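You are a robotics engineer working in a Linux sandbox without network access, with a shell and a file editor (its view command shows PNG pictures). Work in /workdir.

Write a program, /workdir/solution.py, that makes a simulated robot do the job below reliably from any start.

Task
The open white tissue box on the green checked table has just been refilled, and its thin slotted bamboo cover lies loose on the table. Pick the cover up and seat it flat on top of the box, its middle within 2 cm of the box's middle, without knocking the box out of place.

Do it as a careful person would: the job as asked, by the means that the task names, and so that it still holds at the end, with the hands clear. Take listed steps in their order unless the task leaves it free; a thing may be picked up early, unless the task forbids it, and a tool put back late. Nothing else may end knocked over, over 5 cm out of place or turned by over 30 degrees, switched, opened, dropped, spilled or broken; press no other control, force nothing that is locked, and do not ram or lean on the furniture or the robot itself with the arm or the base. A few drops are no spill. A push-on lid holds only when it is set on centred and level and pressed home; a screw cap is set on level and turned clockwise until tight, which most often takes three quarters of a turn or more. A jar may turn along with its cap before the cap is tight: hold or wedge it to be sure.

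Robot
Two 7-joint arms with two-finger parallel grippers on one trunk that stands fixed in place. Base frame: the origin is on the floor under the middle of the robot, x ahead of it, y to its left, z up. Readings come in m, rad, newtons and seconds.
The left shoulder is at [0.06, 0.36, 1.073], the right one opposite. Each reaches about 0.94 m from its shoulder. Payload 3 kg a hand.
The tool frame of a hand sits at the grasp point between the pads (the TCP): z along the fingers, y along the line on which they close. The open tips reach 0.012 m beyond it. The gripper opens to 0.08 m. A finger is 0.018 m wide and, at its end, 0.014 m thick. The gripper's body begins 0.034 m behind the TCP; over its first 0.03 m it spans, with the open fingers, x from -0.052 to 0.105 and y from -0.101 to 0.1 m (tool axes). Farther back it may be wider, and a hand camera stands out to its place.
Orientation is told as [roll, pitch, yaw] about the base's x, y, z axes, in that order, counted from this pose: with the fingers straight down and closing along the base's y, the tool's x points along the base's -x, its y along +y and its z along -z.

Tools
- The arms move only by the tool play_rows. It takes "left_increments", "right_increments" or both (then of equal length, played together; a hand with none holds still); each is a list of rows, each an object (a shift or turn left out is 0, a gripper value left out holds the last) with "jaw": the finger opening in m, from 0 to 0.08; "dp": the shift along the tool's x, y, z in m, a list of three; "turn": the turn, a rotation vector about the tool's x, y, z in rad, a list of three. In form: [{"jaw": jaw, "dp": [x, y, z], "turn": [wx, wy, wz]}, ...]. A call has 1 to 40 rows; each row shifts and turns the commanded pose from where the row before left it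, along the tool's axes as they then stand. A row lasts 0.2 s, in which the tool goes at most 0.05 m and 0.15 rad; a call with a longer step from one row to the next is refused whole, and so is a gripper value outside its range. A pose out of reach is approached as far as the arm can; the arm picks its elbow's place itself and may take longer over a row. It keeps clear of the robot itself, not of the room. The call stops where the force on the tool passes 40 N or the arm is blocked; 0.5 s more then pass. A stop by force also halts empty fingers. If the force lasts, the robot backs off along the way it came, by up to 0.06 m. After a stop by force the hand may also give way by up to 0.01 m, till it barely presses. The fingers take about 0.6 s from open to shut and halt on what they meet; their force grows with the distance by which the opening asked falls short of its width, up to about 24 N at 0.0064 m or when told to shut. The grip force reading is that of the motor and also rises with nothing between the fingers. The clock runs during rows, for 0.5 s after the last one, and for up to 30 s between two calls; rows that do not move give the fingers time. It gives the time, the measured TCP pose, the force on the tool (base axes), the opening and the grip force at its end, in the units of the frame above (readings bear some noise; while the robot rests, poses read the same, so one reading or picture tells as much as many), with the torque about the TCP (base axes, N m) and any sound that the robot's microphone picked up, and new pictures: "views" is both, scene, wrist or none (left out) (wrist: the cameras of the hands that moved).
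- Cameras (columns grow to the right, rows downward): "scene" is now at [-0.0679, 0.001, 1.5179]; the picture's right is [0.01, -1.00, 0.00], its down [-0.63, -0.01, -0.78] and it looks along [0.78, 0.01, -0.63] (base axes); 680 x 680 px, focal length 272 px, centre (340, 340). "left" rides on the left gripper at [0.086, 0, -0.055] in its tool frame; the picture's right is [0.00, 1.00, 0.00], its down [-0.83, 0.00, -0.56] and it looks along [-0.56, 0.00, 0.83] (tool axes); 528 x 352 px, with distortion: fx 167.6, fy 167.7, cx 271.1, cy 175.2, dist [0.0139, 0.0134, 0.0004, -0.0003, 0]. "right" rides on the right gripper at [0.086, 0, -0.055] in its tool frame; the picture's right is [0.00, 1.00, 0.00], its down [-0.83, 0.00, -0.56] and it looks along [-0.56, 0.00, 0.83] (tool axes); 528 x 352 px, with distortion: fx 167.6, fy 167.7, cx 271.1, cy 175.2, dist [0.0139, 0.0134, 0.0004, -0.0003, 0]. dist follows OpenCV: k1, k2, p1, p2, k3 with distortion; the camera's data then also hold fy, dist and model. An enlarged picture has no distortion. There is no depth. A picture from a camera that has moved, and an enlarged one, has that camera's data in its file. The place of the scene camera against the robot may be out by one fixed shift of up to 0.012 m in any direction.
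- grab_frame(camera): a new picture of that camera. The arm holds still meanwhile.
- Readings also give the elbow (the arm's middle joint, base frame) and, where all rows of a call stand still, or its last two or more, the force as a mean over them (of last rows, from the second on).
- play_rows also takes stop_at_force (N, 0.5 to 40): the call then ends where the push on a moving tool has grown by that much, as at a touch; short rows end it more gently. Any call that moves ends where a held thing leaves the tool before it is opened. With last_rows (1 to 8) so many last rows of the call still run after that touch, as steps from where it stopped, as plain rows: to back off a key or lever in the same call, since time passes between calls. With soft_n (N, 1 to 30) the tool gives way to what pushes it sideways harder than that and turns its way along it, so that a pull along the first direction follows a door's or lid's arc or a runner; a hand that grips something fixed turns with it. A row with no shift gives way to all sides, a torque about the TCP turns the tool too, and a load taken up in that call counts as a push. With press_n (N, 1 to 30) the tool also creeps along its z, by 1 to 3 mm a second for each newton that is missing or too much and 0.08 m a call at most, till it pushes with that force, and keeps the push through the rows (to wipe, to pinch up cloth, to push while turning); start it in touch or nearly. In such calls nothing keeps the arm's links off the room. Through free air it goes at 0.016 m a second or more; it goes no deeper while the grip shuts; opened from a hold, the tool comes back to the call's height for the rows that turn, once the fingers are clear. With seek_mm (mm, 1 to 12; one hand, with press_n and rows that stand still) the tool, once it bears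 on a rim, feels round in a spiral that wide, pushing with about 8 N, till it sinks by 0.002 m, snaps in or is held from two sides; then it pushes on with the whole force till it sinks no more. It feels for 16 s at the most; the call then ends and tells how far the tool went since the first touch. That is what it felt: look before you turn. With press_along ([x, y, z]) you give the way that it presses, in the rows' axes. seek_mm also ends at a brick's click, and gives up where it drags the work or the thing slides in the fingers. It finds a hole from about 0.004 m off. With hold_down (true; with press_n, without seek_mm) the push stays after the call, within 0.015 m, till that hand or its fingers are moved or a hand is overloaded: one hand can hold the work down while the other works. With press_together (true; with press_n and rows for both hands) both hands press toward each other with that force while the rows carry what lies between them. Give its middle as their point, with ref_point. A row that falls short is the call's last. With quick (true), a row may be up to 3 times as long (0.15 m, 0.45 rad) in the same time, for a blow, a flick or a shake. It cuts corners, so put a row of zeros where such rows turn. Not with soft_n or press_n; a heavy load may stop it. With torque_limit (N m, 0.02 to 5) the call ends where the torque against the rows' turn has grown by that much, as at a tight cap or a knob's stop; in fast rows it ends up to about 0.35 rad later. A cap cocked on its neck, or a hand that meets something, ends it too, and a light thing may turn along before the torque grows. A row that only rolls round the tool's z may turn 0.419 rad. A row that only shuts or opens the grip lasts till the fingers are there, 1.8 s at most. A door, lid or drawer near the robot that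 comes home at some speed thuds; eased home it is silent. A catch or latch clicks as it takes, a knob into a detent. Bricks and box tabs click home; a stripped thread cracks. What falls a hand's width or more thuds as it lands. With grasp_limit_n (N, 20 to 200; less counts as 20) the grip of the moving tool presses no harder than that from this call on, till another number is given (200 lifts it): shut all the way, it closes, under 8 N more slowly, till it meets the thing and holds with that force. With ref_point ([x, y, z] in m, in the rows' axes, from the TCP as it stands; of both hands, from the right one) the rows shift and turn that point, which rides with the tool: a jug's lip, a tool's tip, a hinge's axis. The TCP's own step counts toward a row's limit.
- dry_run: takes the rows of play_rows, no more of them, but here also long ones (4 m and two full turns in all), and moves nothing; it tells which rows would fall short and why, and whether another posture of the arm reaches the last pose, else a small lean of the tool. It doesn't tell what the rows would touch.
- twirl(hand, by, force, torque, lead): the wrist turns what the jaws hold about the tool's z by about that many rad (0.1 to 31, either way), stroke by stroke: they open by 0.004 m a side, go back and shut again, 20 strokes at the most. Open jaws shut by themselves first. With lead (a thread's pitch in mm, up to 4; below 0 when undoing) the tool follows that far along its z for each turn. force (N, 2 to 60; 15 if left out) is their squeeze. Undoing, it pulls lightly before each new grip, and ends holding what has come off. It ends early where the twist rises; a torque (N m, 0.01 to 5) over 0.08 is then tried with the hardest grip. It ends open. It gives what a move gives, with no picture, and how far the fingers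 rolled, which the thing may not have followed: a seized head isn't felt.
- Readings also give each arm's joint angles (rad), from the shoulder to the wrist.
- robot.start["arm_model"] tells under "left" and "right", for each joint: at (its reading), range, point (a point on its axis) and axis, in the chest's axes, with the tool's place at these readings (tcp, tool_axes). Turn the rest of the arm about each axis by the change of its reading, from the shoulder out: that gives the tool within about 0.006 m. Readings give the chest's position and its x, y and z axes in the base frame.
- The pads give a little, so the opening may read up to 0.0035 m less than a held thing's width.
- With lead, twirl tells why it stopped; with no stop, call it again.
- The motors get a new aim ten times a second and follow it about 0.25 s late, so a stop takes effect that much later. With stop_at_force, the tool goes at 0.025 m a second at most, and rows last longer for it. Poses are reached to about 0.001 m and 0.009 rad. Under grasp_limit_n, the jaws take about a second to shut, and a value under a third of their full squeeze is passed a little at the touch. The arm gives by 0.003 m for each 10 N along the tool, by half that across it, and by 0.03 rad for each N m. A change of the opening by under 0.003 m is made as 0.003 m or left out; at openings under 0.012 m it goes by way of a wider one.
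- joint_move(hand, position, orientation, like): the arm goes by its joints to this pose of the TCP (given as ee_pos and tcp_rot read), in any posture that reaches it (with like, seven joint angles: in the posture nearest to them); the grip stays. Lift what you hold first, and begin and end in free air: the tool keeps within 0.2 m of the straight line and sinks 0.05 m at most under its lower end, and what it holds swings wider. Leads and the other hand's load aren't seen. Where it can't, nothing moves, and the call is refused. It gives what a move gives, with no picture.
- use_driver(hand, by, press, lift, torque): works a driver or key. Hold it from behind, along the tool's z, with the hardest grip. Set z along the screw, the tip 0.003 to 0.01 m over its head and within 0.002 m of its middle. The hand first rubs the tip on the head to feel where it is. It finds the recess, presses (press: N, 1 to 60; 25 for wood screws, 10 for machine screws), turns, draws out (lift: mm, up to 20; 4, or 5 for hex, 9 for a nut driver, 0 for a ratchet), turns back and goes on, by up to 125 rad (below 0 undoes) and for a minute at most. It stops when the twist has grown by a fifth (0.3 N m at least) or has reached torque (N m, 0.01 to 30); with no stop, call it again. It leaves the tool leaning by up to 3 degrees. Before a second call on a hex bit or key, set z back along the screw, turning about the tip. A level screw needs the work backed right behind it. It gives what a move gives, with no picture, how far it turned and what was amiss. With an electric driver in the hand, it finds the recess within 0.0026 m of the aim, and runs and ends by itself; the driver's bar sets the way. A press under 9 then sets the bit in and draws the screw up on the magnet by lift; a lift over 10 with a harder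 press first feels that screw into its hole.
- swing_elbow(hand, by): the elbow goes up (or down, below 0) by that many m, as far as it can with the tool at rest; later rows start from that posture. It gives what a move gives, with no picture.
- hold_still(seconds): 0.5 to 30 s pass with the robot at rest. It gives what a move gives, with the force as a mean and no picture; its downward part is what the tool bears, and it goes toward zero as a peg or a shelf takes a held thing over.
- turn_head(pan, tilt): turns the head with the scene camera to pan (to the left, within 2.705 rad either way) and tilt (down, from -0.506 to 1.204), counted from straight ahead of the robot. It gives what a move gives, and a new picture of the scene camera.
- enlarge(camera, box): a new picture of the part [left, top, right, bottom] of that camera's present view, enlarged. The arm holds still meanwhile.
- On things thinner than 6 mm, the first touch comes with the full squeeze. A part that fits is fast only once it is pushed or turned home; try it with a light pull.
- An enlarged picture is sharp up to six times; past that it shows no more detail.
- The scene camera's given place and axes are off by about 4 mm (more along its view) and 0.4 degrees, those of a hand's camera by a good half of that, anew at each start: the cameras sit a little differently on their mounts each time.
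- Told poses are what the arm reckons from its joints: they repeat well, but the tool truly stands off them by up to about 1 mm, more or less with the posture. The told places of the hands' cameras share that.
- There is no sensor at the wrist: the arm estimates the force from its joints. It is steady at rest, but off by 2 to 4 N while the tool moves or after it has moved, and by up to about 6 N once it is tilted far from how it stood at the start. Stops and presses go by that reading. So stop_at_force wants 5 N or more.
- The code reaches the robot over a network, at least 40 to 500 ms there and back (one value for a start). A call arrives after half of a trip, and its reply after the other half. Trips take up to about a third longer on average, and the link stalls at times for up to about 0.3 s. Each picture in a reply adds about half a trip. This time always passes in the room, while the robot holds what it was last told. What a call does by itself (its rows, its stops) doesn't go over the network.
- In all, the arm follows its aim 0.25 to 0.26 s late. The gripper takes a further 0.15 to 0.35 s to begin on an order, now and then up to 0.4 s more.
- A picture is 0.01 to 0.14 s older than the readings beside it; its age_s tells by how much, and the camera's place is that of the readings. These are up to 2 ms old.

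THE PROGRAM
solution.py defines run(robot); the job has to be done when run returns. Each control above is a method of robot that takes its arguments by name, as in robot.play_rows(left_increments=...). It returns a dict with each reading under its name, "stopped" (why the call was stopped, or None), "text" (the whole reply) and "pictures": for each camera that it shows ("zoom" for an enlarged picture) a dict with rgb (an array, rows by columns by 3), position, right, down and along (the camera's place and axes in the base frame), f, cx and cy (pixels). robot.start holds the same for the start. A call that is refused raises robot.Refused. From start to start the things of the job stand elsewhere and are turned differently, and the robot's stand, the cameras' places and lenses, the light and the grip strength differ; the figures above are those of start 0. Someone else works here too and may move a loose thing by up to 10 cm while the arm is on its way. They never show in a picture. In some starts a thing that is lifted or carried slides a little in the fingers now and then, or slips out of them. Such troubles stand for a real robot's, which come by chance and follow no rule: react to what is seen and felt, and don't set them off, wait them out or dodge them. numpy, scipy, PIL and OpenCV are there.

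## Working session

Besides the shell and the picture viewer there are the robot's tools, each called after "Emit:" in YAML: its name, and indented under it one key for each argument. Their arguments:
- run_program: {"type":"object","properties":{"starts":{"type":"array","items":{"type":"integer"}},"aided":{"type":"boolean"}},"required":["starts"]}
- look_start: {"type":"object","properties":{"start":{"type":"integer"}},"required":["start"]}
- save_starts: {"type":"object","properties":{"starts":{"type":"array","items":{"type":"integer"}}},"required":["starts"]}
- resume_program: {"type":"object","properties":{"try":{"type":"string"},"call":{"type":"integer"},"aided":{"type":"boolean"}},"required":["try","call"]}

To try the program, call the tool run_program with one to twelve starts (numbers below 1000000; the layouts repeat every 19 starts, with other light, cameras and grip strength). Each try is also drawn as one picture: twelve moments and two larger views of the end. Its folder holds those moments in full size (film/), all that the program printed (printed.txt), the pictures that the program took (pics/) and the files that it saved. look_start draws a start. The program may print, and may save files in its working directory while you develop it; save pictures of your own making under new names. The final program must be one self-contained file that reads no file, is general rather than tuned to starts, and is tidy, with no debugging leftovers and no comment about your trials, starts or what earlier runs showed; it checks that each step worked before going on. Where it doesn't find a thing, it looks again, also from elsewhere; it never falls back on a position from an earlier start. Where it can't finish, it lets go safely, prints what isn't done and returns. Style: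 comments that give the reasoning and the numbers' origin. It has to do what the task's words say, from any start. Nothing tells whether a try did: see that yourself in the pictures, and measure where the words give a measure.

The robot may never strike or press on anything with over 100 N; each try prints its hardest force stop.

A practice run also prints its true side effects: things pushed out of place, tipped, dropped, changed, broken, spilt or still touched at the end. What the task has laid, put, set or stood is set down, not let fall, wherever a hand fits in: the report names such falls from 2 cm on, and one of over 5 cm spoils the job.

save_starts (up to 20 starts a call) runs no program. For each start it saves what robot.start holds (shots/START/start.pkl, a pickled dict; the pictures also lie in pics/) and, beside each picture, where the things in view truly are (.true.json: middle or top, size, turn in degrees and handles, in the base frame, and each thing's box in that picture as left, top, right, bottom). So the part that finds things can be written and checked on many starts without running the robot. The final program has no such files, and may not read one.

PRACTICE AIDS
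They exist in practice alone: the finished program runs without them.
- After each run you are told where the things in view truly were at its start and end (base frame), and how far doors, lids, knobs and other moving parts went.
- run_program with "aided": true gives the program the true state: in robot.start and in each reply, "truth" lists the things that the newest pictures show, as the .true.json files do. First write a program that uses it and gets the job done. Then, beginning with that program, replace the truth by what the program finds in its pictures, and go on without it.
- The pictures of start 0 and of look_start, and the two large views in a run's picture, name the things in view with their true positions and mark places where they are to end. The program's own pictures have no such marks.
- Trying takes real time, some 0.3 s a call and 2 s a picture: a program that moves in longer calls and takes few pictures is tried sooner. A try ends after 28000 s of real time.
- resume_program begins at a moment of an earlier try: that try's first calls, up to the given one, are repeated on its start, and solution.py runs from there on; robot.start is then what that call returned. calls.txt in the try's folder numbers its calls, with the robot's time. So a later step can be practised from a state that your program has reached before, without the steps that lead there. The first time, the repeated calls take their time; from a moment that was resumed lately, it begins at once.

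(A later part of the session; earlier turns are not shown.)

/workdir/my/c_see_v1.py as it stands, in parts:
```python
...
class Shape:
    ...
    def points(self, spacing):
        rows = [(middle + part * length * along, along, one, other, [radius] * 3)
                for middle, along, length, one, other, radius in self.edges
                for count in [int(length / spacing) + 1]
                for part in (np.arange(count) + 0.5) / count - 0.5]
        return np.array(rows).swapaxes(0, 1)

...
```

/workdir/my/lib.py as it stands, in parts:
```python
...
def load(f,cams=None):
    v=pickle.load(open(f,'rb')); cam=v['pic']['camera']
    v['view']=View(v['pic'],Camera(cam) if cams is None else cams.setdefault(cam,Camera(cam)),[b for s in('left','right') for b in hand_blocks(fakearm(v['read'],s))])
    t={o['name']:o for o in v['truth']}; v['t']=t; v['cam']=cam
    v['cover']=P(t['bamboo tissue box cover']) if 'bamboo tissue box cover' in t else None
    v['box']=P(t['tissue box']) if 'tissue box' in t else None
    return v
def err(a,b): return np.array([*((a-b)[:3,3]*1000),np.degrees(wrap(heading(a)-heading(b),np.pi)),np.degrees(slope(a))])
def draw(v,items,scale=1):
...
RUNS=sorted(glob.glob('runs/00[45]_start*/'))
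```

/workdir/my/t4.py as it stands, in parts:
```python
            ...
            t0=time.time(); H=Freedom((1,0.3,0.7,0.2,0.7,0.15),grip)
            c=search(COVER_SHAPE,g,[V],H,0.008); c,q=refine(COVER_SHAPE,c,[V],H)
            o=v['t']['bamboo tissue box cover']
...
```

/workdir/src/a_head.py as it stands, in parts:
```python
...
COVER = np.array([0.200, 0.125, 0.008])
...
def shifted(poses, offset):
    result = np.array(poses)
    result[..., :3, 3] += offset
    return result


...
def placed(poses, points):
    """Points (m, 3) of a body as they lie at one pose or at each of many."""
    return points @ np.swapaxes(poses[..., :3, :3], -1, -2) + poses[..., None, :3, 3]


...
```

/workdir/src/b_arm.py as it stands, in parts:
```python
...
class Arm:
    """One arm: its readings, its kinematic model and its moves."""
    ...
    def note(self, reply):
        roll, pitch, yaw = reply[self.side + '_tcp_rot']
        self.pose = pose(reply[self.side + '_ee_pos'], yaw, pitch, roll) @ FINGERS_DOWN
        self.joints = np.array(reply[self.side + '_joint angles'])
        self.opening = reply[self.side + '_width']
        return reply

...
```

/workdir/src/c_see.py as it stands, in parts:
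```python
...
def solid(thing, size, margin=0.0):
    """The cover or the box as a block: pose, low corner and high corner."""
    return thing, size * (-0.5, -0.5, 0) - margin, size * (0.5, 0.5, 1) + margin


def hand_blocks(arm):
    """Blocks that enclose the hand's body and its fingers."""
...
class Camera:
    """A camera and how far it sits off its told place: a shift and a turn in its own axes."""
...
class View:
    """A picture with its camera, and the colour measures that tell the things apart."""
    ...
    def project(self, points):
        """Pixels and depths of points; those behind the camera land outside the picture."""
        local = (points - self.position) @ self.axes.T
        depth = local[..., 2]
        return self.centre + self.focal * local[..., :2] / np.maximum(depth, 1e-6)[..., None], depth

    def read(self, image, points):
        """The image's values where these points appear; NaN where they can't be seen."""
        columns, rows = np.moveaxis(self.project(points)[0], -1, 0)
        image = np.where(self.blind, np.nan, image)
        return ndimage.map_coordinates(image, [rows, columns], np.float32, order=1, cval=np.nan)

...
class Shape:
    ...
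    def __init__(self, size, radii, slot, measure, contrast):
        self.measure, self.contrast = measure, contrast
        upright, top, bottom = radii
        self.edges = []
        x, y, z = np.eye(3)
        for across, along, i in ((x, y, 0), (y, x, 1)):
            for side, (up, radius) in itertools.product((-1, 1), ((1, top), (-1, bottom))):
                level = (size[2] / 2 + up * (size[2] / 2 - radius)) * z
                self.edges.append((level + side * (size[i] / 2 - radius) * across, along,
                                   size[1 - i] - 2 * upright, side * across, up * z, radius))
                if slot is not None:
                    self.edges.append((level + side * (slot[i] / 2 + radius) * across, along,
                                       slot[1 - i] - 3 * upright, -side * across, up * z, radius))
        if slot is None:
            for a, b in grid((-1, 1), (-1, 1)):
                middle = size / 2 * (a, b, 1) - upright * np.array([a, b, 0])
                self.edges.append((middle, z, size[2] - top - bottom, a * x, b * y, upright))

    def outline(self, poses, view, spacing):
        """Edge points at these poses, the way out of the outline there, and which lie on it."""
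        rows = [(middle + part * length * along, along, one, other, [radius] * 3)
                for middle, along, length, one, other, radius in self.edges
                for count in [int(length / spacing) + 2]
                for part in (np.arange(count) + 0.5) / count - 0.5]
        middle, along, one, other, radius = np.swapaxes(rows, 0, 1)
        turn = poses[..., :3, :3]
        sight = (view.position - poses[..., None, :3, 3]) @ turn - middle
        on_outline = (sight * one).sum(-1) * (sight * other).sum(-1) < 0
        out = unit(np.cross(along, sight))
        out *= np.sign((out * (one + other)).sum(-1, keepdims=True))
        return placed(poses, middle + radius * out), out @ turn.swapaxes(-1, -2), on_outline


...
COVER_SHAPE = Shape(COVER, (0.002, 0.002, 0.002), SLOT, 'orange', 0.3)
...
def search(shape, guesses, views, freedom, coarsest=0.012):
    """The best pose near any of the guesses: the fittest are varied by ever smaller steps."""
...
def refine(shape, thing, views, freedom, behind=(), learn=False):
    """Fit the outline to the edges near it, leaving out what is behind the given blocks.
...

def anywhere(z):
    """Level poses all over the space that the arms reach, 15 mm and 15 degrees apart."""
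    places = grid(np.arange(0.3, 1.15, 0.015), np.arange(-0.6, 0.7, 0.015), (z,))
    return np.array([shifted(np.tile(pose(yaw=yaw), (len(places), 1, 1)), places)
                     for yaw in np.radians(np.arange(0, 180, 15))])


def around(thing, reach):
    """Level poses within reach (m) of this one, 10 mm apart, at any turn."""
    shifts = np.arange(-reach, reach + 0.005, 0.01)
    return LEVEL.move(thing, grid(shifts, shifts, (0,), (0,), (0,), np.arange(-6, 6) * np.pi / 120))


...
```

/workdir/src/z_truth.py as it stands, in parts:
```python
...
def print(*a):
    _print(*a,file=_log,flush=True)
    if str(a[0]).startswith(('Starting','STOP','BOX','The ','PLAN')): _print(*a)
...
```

View /workdir/my/a.png

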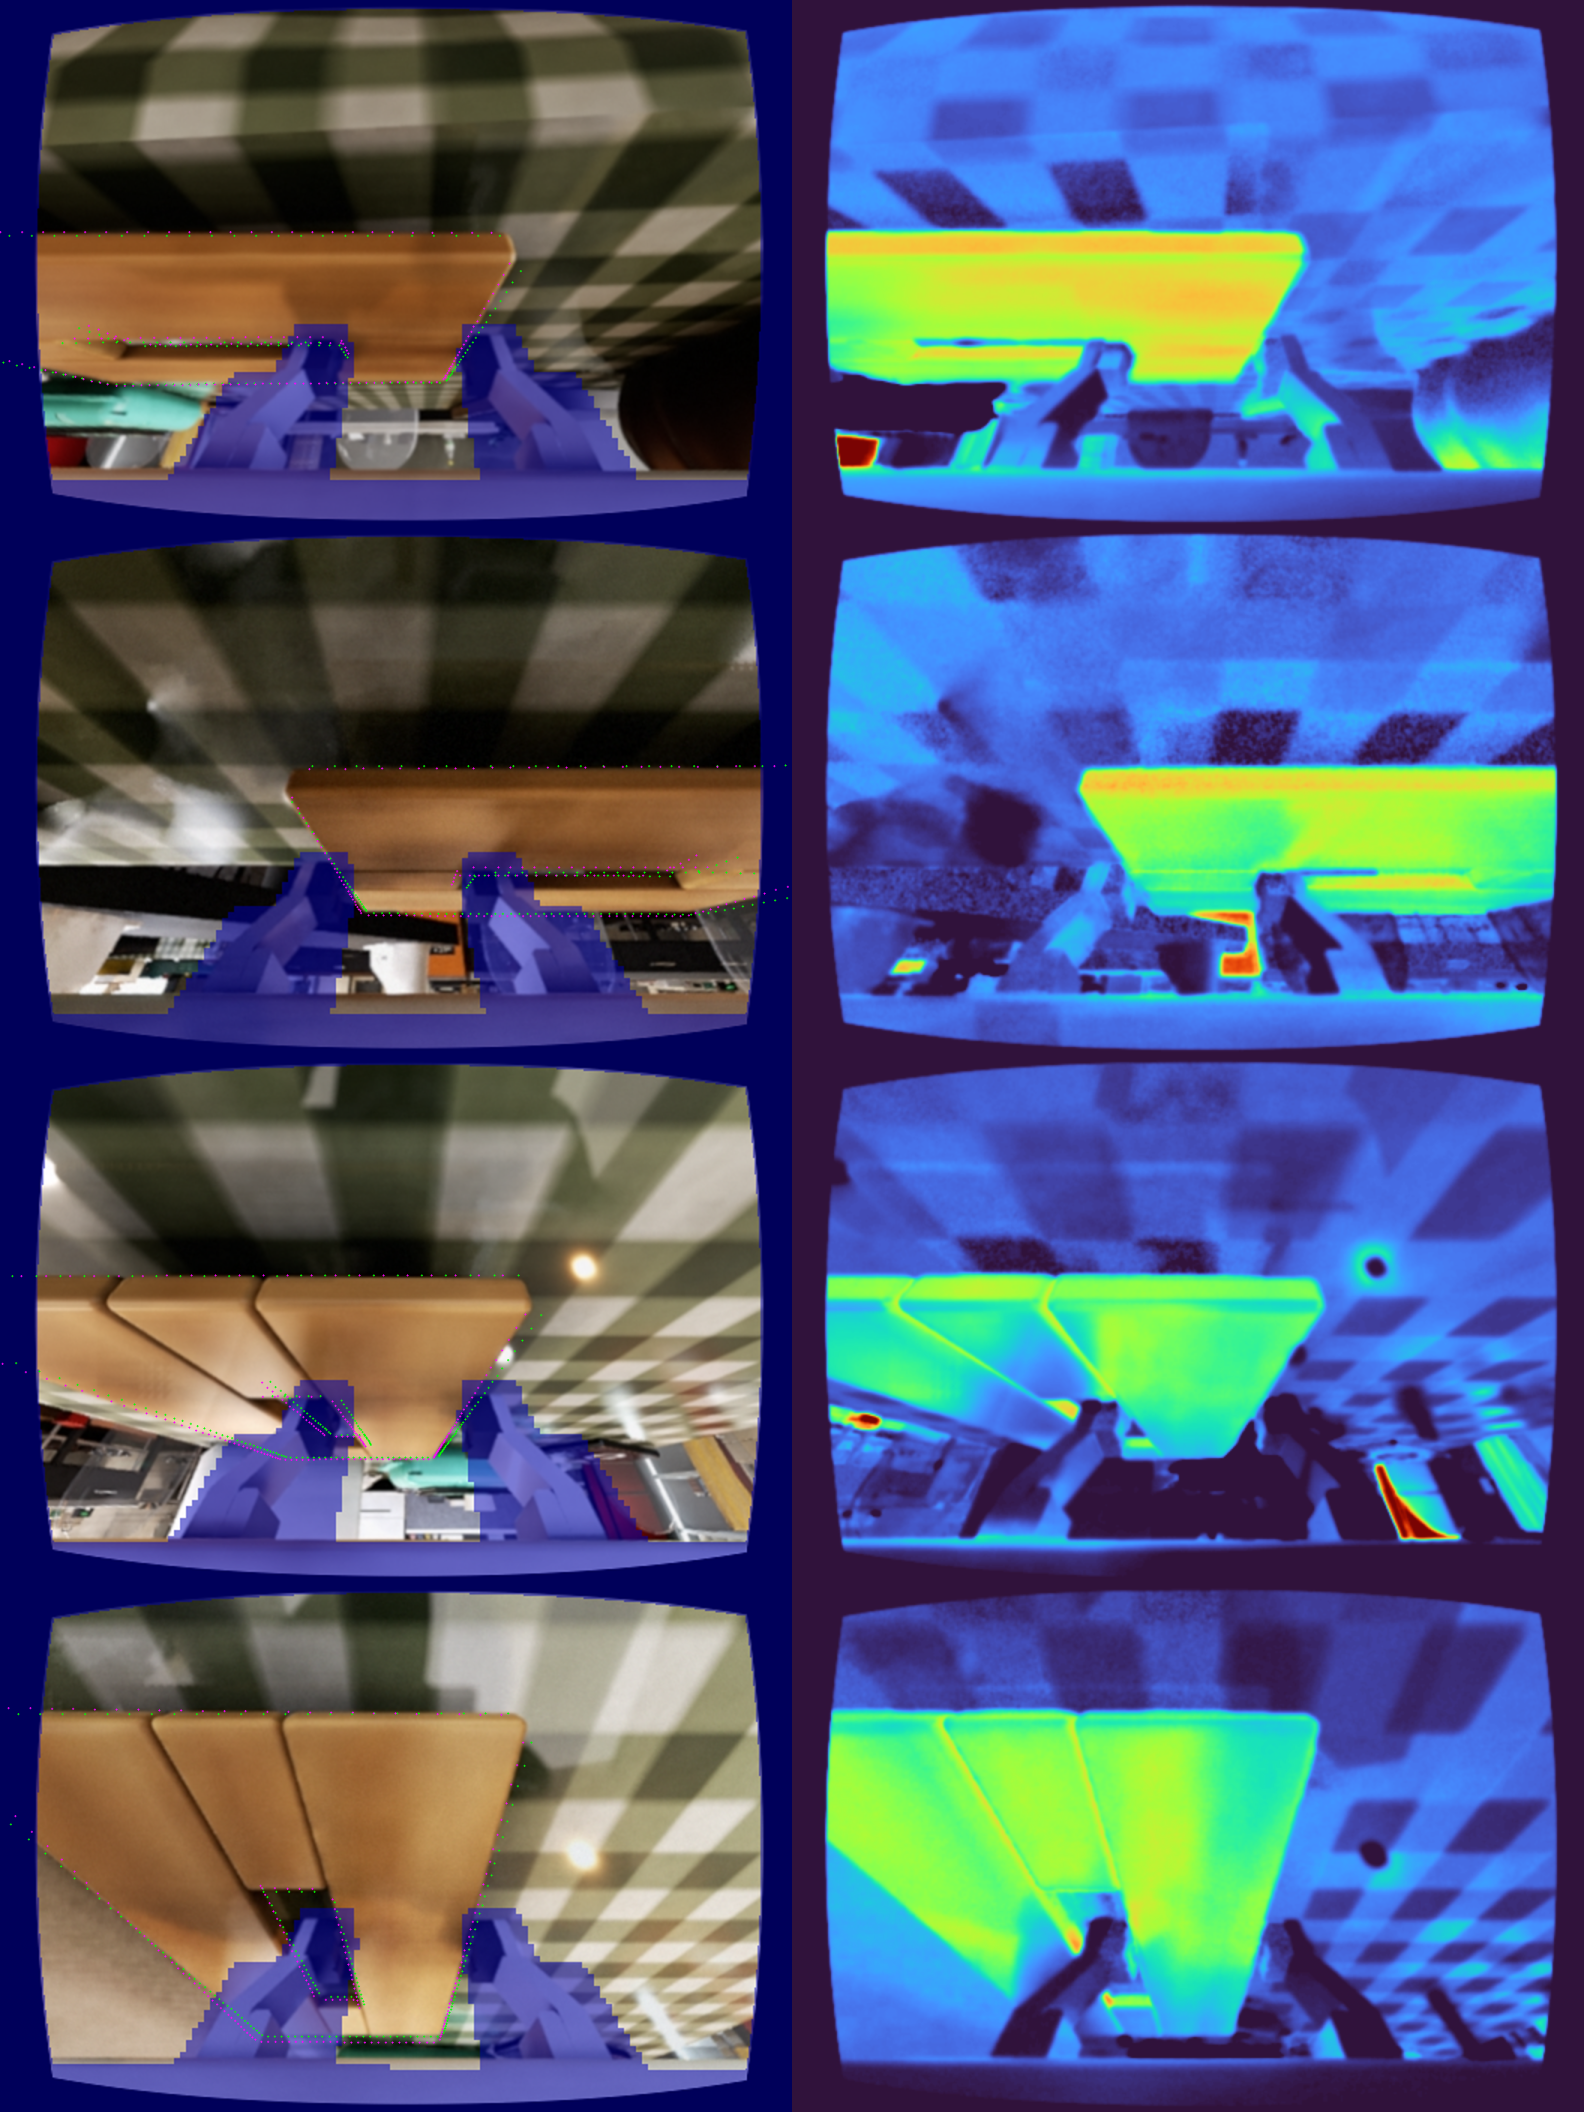

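```bash
cd /workdir && python3 - <<'EOF'
s=open('src/c_see.py').read()
s=s.replace('''        self.measure, self.contrast = measure, contrast
''','''        self.slot, self.measure, self.contrast = slot, measure, contrast
''')
s=s.replace('''        return placed(poses, middle + radius * out), out @ turn.swapaxes(-1, -2), on_outline
''','''        points = middle + radius * out
        if self.slot is not None:
            # Seen at a flat angle, the slot shows its far wall and not what lies under it.
            for level in (0.001, COVER[2] - 0.001):
                passing = points + 0.002 * out + sight * (level - points[..., 2:]) / sight[..., 2:]
                on_outline &= (np.abs(passing[..., :2]) < self.slot / 2).all(-1) | (np.abs(middle[:, :2]) > self.slot / 2 + 0.01).any(-1)
        return placed(poses, points), out @ turn.swapaxes(-1, -2), on_outline
''')
s=s.replace('''def anywhere(z):''','''def track(shape, guess, views, freedom, behind=()):
    """The pose near a good guess, and its support. A farther one must be clearly better."""
    near = refine(shape, guess, views, freedom, behind)
    far = refine(shape, search(shape, guess, views, freedom, 0.008), views, freedom, behind)
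    return far if far[1] > near[1] + 0.02 else near


def anywhere(z):''')
open('src/c_see.py','w').write(s)
s=open('my/t4.py').read()
s=s.replace("c=search(COVER_SHAPE,g,[V],H,0.008); c,q=refine(COVER_SHAPE,c,[V],H)","c,q=track(COVER_SHAPE,g,[V],H)")
open('my/t4.py','w').write(s)
EOF
python3 my/t4.py 1
```

```text
runs/004_start1/
   06 hover [ 1.4 -0.7  0.2] tool y 0.5 1.00 [ 0.   0.  -0.9]
   07 hover [ 0.3  0.  -0.2] tool y 0.2 0.98 [ 0.   0.  -0.5]
   13 hover [ 0.3 -0.5 -0.2] tool y -0.2 1.00 [-0.   0.  -0.9]
   14 hover [-0.1 -0.5  0.1] tool y -0.4 1.00 [-0.   0.1 -0.5]
   16 held: guess [-0.  -0.4  0.1] fit [-1.2  0.   0.1] yaw 0.2 tilt 0.1 / 0 0.99 0.2s
   20 held: guess [-0.3 -0.4 -0.5] fit [-0.1  0.2  0.1] yaw 0.4 tilt 0.3 / 0 1.00 0.2s
runs/004_start2/
   06 hover [-0.  -3.2  0.2] tool y -2.2 0.98 [-0.   0.  -0.6]
   07 hover [ 0.4 -4.2 -0.4] tool y -3.2 0.97 [-0.   0.  -1.9]
   13 hover [ 0.6 -1.7 -0.3] tool y -1.6 0.99 [ 0.  -0.3  1.2]
   14 hover [ 0.4 -1.1 -0.3] tool y -1.1 0.98 [ 0.  -0.5  1.8]
   21 hover [ 0.7 -1.2 -0.3] tool y -1.3 1.00 [ 0.  -0.4  1.4]
   22 hover [ 0.2 -0.9 -0.1] tool y -0.8 0.97 [ 0.1 -0.5  1.8]
   24 held: guess [ 0.1  0.2  0. ] fit [ 0.3  0.3 -0.4] yaw -0.1 tilt 0.8 / 1 0.99 0.2s
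   28 held: guess [-1.2 -0.4 -7.2] fit [-0.8  0.5 -0.4] yaw -0.2 tilt 0.7 / 2 0.91 0.2s
runs/004_start4/
   06 hover [-0.9 -0.7 -0.2] tool y -1.2 0.98 [ 0.  -0.1  0.5]
   07 hover [-1.4 -0.6 -0.2] tool y -1.4 0.97 [ 0.   0.2 -0.9]
   09 held: guess [ 0.3 -1.4  0.4] fit [ 0.6 -1.3  0.1] yaw -0.2 tilt 0.3 / 0 0.96 0.2s
   13 held: guess [ 0.9 -1.3 -2.2] fit [ 1.3 -1.7 -0.3] yaw -0.3 tilt 1.8 / 2 0.85 0.2s
runs/005_start11/
   06 hover [ 2.8 -1.5  0.1] tool y -3.1 0.97 [ 0.   0.5 -3. ]
   07 hover [ 2.7 -1.5  0.3] tool y -2.9 1.00 [ 0.   0.7 -4. ]
   13 hover [-0.1 -2.7  0.2] tool y -2.0 1.00 [ 0.   0.4 -1.6]
   14 hover [-0.4 -1.8  0.2] tool y -1.6 1.00 [-0.   0.9 -3.7]
   16 held: guess [-0.7 -0.5  0.1] fit [-1.  -0.8  0.7] yaw 0.3 tilt 0.3 / 0 0.99 0.2s
   23 hover [ 2.3 -1.1  0.4] tool y -2.4 0.96 [ 0.   0.4 -2.8]
   24 hover [ 2.2 -1.2  0.3] tool y -2.4 0.99 [ 0.   0.5 -3.3]
   26 held: guess [-0.7 -2.9 -0.4] fit [ 0.1 -3.2 -0.7] yaw 0.2 tilt 0.6 / 0 0.98 0.2s
   30 held: guess [-0.5 -2.7 -5.7] fit [-1.3 -2.   0.8] yaw 0.2 tilt 1.0 / 1 1.00 0.2s
runs/005_start12/
   06 hover [-1.5 -1.4 -0.5] tool y -0.1 0.91 [-0.1  0.3 -0.9]
   07 hover [-1.5 -0.8 -0.5] tool y -0.5 0.88 [-0.   0.3 -1.1]
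   09 held: guess [-1.6 -0.9  0.6] fit [-2.4 -1.7  1.5] yaw -0.7 tilt 1.3 / 0 0.89 0.2s
   13 held: guess [-4.8 -1.6 -7.7] fit [-9.5 -0.5  5.3] yaw -1.0 tilt 8.0 / 6 0.99 0.2s
runs/005_start14/
   06 hover [-2.8 -2.2 -0.3] tool y -3.5 1.00 [-0.  -0.3  1. ]
   07 hover [-3.2 -2.6 -0.5] tool y -4.1 0.99 [ 0.  -0.3  0.8]
   09 held: guess [ 0.3 -5.2  0.5] fit [ 0.6 -4.   0.1] yaw -0.3 tilt 0.3 / 0 0.92 0.2s
   15 hover [-1.7 -1.9 -0.3] tool y -2.5 1.00 [-0.  -0.5  1.8]
   16 hover [-2.4 -2.1 -0.6] tool y -3.2 0.99 [ 0.  -0.4  1.1]
   18 held: guess [ 0.1 -4.6 -0. ] fit [-0.2 -3.9  0.3] yaw -0.4 tilt 0.3 / 0 0.95 0.2s
   22 held: guess [-0.5 -1.9 -0.9] fit [-0.9 -2.1  0.2] yaw -0.4 tilt 1.6 / 2 0.88 0.2s
runs/005_start16/
   06 hover [-1.  -0.3 -0.2] tool y -1.0 1.00 [ 0.  -0.2  2.9]
   07 hover [-1.7 -0.3 -0.1] tool y -1.4 1.00 [-0.  -0.2  3.2]
   09 held: guess [ 1.3 -1.4  0.1] fit [ 1.  -2.1  0.1] yaw 0.1 tilt 0.1 / 0 0.98 0.2s
   13 held: guess [ 0.5 -1.7  0.3] fit [ 1.  -1.6  1.1] yaw 0.0 tilt 0.8 / 0 0.98 0.2s
runs/005_start18/
   06 hover [-2.4  0.6  0.4] tool y -1.3 1.00 [-0.  -0.3  4.4]
   07 hover [-2.   0.9  0.3] tool y -0.8 1.00 [-0.  -0.3  5.8]
   09 held: guess [ 2.6 -1.   1. ] fit [ 2.1 -1.2  0.6] yaw 0.1 tilt 0.5 / 0 1.00 0.2s
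   13 held: guess [ 2.6 -1.5 -1.7] fit [ 1.8 -1.  -0.3] yaw -0.5 tilt 3.1 / 4 1.00 0.2s
runs/005_start19/
   06 hover [ 4.7 -2.7 -0.4] tool y -1.4 0.97 [-0.   0.3 -0.9]
   07 hover [ 3.4 -1.6 -0.3] tool y -1.3 0.95 [-0.   0.1 -0.5]
   09 held: guess [ 2.7 -2.  -0.8] fit [ 2.2 -1.7 -1. ] yaw -0.4 tilt 0.9 / 0 0.79 0.2s
   13 held: guess [ 1.8 -1.4 -1.7] fit [ 2.5 -0.7 -0.1] yaw -0.5 tilt 0.2 / 0 0.91 0.2s
runs/005_start21/
   06 hover [ 0.1 -1.   0.1] tool y -0.8 1.00 [-0.  -0.1  2.9]
   07 hover [ 0.  -1.2 -0.1] tool y -0.9 0.96 [ 0.  -0.   2.8]
   13 hover [-0.   0.2  0.1] tool y 0.2 1.00 [-0.  -0.   0.1]
   14 hover [ 0.8 -0.8  0.2] tool y -1.2 0.98 [-0.   0.1 -0.4]
   16 held: guess [ 0.1 -0.6  0.1] fit [-0.2 -1.8  1.4] yaw 0.0 tilt 0.5 / 0 0.99 0.2s
   22 hover [ 1.9 -2.6  0.6] tool y -3.2 0.98 [ 0.1  0.4 -1.4]
   23 hover [ 0.6 -0.9  0.6] tool y -1.1 0.97 [-0.  0.  0.]
   30 hover [ 1.3 -1.7  0.5] tool y -2.1 0.99 [ 0.1  0.4 -1.5]
   31 hover [-0.1 -0.   0.4] tool y 0.1 0.97 [-0.   0.1 -0.2]
   33 held: guess [ 0.3  0.5 -0.5] fit [-0.7 -1.4  1.5] yaw 0.1 tilt 0.9 / 0 0.99 0.2s
   37 held: guess [-1.9 -1.4 -2.8] fit [-4.9  0.6  5.3] yaw -1.4 tilt 2.6 / 2 0.94 0.2s
runs/005_start3/
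   06 hover [-1.9  4.2  0.2] tool y 1.6 0.97 [-0.   0.1 -0.8]
   07 hover [-1.7  4.5  0.2] tool y 2.0 0.99 [-0.   0.3 -1.2]
   09 held: guess [ 4.4  1.7 -1.2] fit [ 3.7  2.4 -0.8] yaw 0.2 tilt 0.6 / 1 1.00 0.2s
   13 held: guess [ 2.4  1.4 -6.5] fit [ 5.   1.4 -1.5] yaw 0.2 tilt 1.8 / 2 0.97 0.2s
runs/005_start7/
   06 hover [ 1.3  0.1  0.1] tool y 0.9 1.00 [ 0.   0.1 -0.2]
   07 hover [ 0.8 -0.   0. ] tool y 0.6 1.00 [ 0.   0.3 -1. ]
   09 held: guess [-1.   0.8  0.5] fit [-1.5  1.1  0.1] yaw 0.1 tilt 0.4 / 0 0.97 0.2s
   13 held: guess [-2.   1.1 -4.4] fit [-1.3  0.5  0.3] yaw 0.2 tilt 3.1 / 3 0.98 0.2s
runs/005_start8/
   06 hover [ 0.1  1.8  0.2] tool y 1.4 1.00 [-0.   0.4 -2.1]
   07 hover [-0.2  2.5  0.1] tool y 1.6 1.00 [-0.   0.6 -3.8]
   14 hover [ 0.1  1.5  0.3] tool y 1.2 1.00 [ 0.   0.3 -2.3]
   15 hover [-0.3  2.2  0.2] tool y 1.4 1.00 [-0.   0.6 -3.7]
   17 held: guess [ 1.7  0.8 -0.4] fit [ 1.8  0.9 -0.4] yaw 0.2 tilt 0.2 / 0 1.00 0.2s
   21 held: guess [ 1.4  1.9 -3.4] fit [ 2.2  1.8  0.6] yaw 0.4 tilt 0.4 / 1 1.00 0.2s
```

```bash
cd /workdir && cat > my/t8.py <<'EOF'
exec(open('my/lib.py').read())
rng=np.random.default_rng(1); ims=[]
for d in RUNS:
    fs=sorted(glob.glob(d+'v*.pkl'))
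    v0=load(fs[0]); b0,q0=refine(BOX_SHAPE,search(BOX_SHAPE,around(v0['box'],0.03),[v0['view']],LEVEL),[v0['view']],LEVEL)
    n=int(d.split('start')[1][:-1])%19; st=pickle.load(open(f'shots/{n}/start.pkl','rb'))
    for i,f in enumerate(fs):
        v=pickle.load(open(f,'rb'))
        if v['who']=='place' and v['kind']=='zoom':
            v=load(fs[i-1]); arms=[Arm(types.SimpleNamespace(start=st),s) for s in('left','right')]
            hid=[solid(v['cover'],COVER,0.012)]
            for a in arms:
                a.note(v['read']); hid+=hand_blocks(a)
            V=View(v['pic'],Camera('scene'),hid); v['view']=V
            b1,q1=refine(BOX_SHAPE,b0,[V],LEVEL); s=f"{d} {q0:.2f} same {err(b1,b0)[[0,1,3]]} {q1:.2f}"
            for _ in range(2):
                a=rng.uniform(0,7); g=shifted(b0,(0.09*np.cos(a),0.09*np.sin(a),0))
                qq=refine(BOX_SHAPE,g,[V],LEVEL)[1]
                t0=time.time(); b2,q2=refine(BOX_SHAPE,search(BOX_SHAPE,around(g,0.11),[V],LEVEL),[V],LEVEL)
                s+=f" | wrong {qq:.2f} -> {err(b2,b0)[[0,1,3]]} {q2:.2f}"
            print(s)
            im=draw(v,[(BOX_SHAPE,b1,(0,255,0))],3); c=V.project(b1[:3,3])[0]*3; x,y=int(c[0]),int(c[1]); ims.append(im[y-240:y+120,x-180:x+180])
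ims+=[0*ims[0]]*(-len(ims)%5)
cv2.imwrite('my/a.png',np.vstack([np.hstack(ims[i:i+5]) for i in range(0,len(ims),5)]))
EOF
python3 my/t8.py
```

```text
runs/004_start1/ 0.89 same [ 1.3 -0.2  0.2] 0.84 | wrong 0.46 -> [-51.3   2.7 -85.8] 0.76 | wrong 0.00 -> [-51.3   2.9 -86.1] 0.76
runs/004_start2/ 0.96 same [ 0.5 -0.3  0. ] 1.00 | wrong 0.21 -> [-0.2 -0.2 -0.3] 1.00 | wrong 0.19 -> [-0.3 -0.2 -0. ] 1.00
runs/004_start4/ 0.91 same [ 0.6 -0.2  0.4] 0.85 | wrong 0.11 -> [ 0.2 -0.1 -0.1] 0.84 | wrong 0.38 -> [ 0.1 -0.1 -0.1] 0.85
runs/005_start11/ 0.92 same [ 0.4 -0.3 -0.1] 0.98 | wrong 0.12 -> [ 0.3 -0.3 -0. ] 0.98 | wrong 0.14 -> [ 0.2 -0.3  0. ] 0.98
runs/005_start12/ 0.97 same [ 1.  -0.2  0.2] 0.99 | wrong 0.18 -> [ 0.8 -0.3  0.3] 0.98 | wrong 0.16 -> [ 0.9 -0.2  0.2] 0.99
runs/005_start14/ 1.00 same [ 0.7 -0.5 -0.7] 1.00 | wrong 0.18 -> [ 0.3 -0.4 -0.5] 0.99 | wrong 0.20 -> [ 0.3 -0.4 -0.6] 0.99
runs/005_start16/ 0.91 same [ 0.5  0.   0.2] 1.00 | wrong 0.22 -> [ 0.2 -0.   0.4] 1.00 | wrong 0.06 -> [ 0.1 -0.   0.3] 1.00
runs/005_start18/ 0.90 same [ 0.4 -0.   0. ] 1.00 | wrong 0.32 -> [ 0.2 -0.  -0. ] 1.00 | wrong 0.23 -> [ 0.2 -0.   0. ] 1.00
runs/005_start19/ 0.85 same [ 1.6 -0.6  0.3] 0.86 | wrong 0.05 -> [ 1.5 -0.5  0.2] 0.86 | wrong 0.45 -> [ 1.5 -0.6  0.2] 0.86
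runs/005_start21/ 0.95 same [ 1.  -0.1 -0.2] 0.96 | wrong 0.22 -> [ 0.7 -0.  -0.4] 0.96 | wrong 0.12 -> [ 0.8 -0.1 -0.4] 0.96
runs/005_start3/ 0.89 same [ 0.9 -0.6  0.1] 0.92 | wrong 0.10 -> [ 0.9 -0.6  0. ] 0.92 | wrong 0.18 -> [ 0.8 -0.6  0. ] 0.92
runs/005_start7/ 0.88 same [ 1.3  0.3 -0.2] 0.98 | wrong 0.22 -> [ 1.4  0.4 -0.5] 0.98 | wrong 0.12 -> [ 1.4  0.4 -0.6] 0.97
runs/005_start8/ 0.85 same [ 0.4  0.  -0. ] 0.89 | wrong 0.22 -> [ 0.2  0.   0.1] 0.89 | wrong 0.35 -> [ 0.2  0.   0.1] 0.89
```

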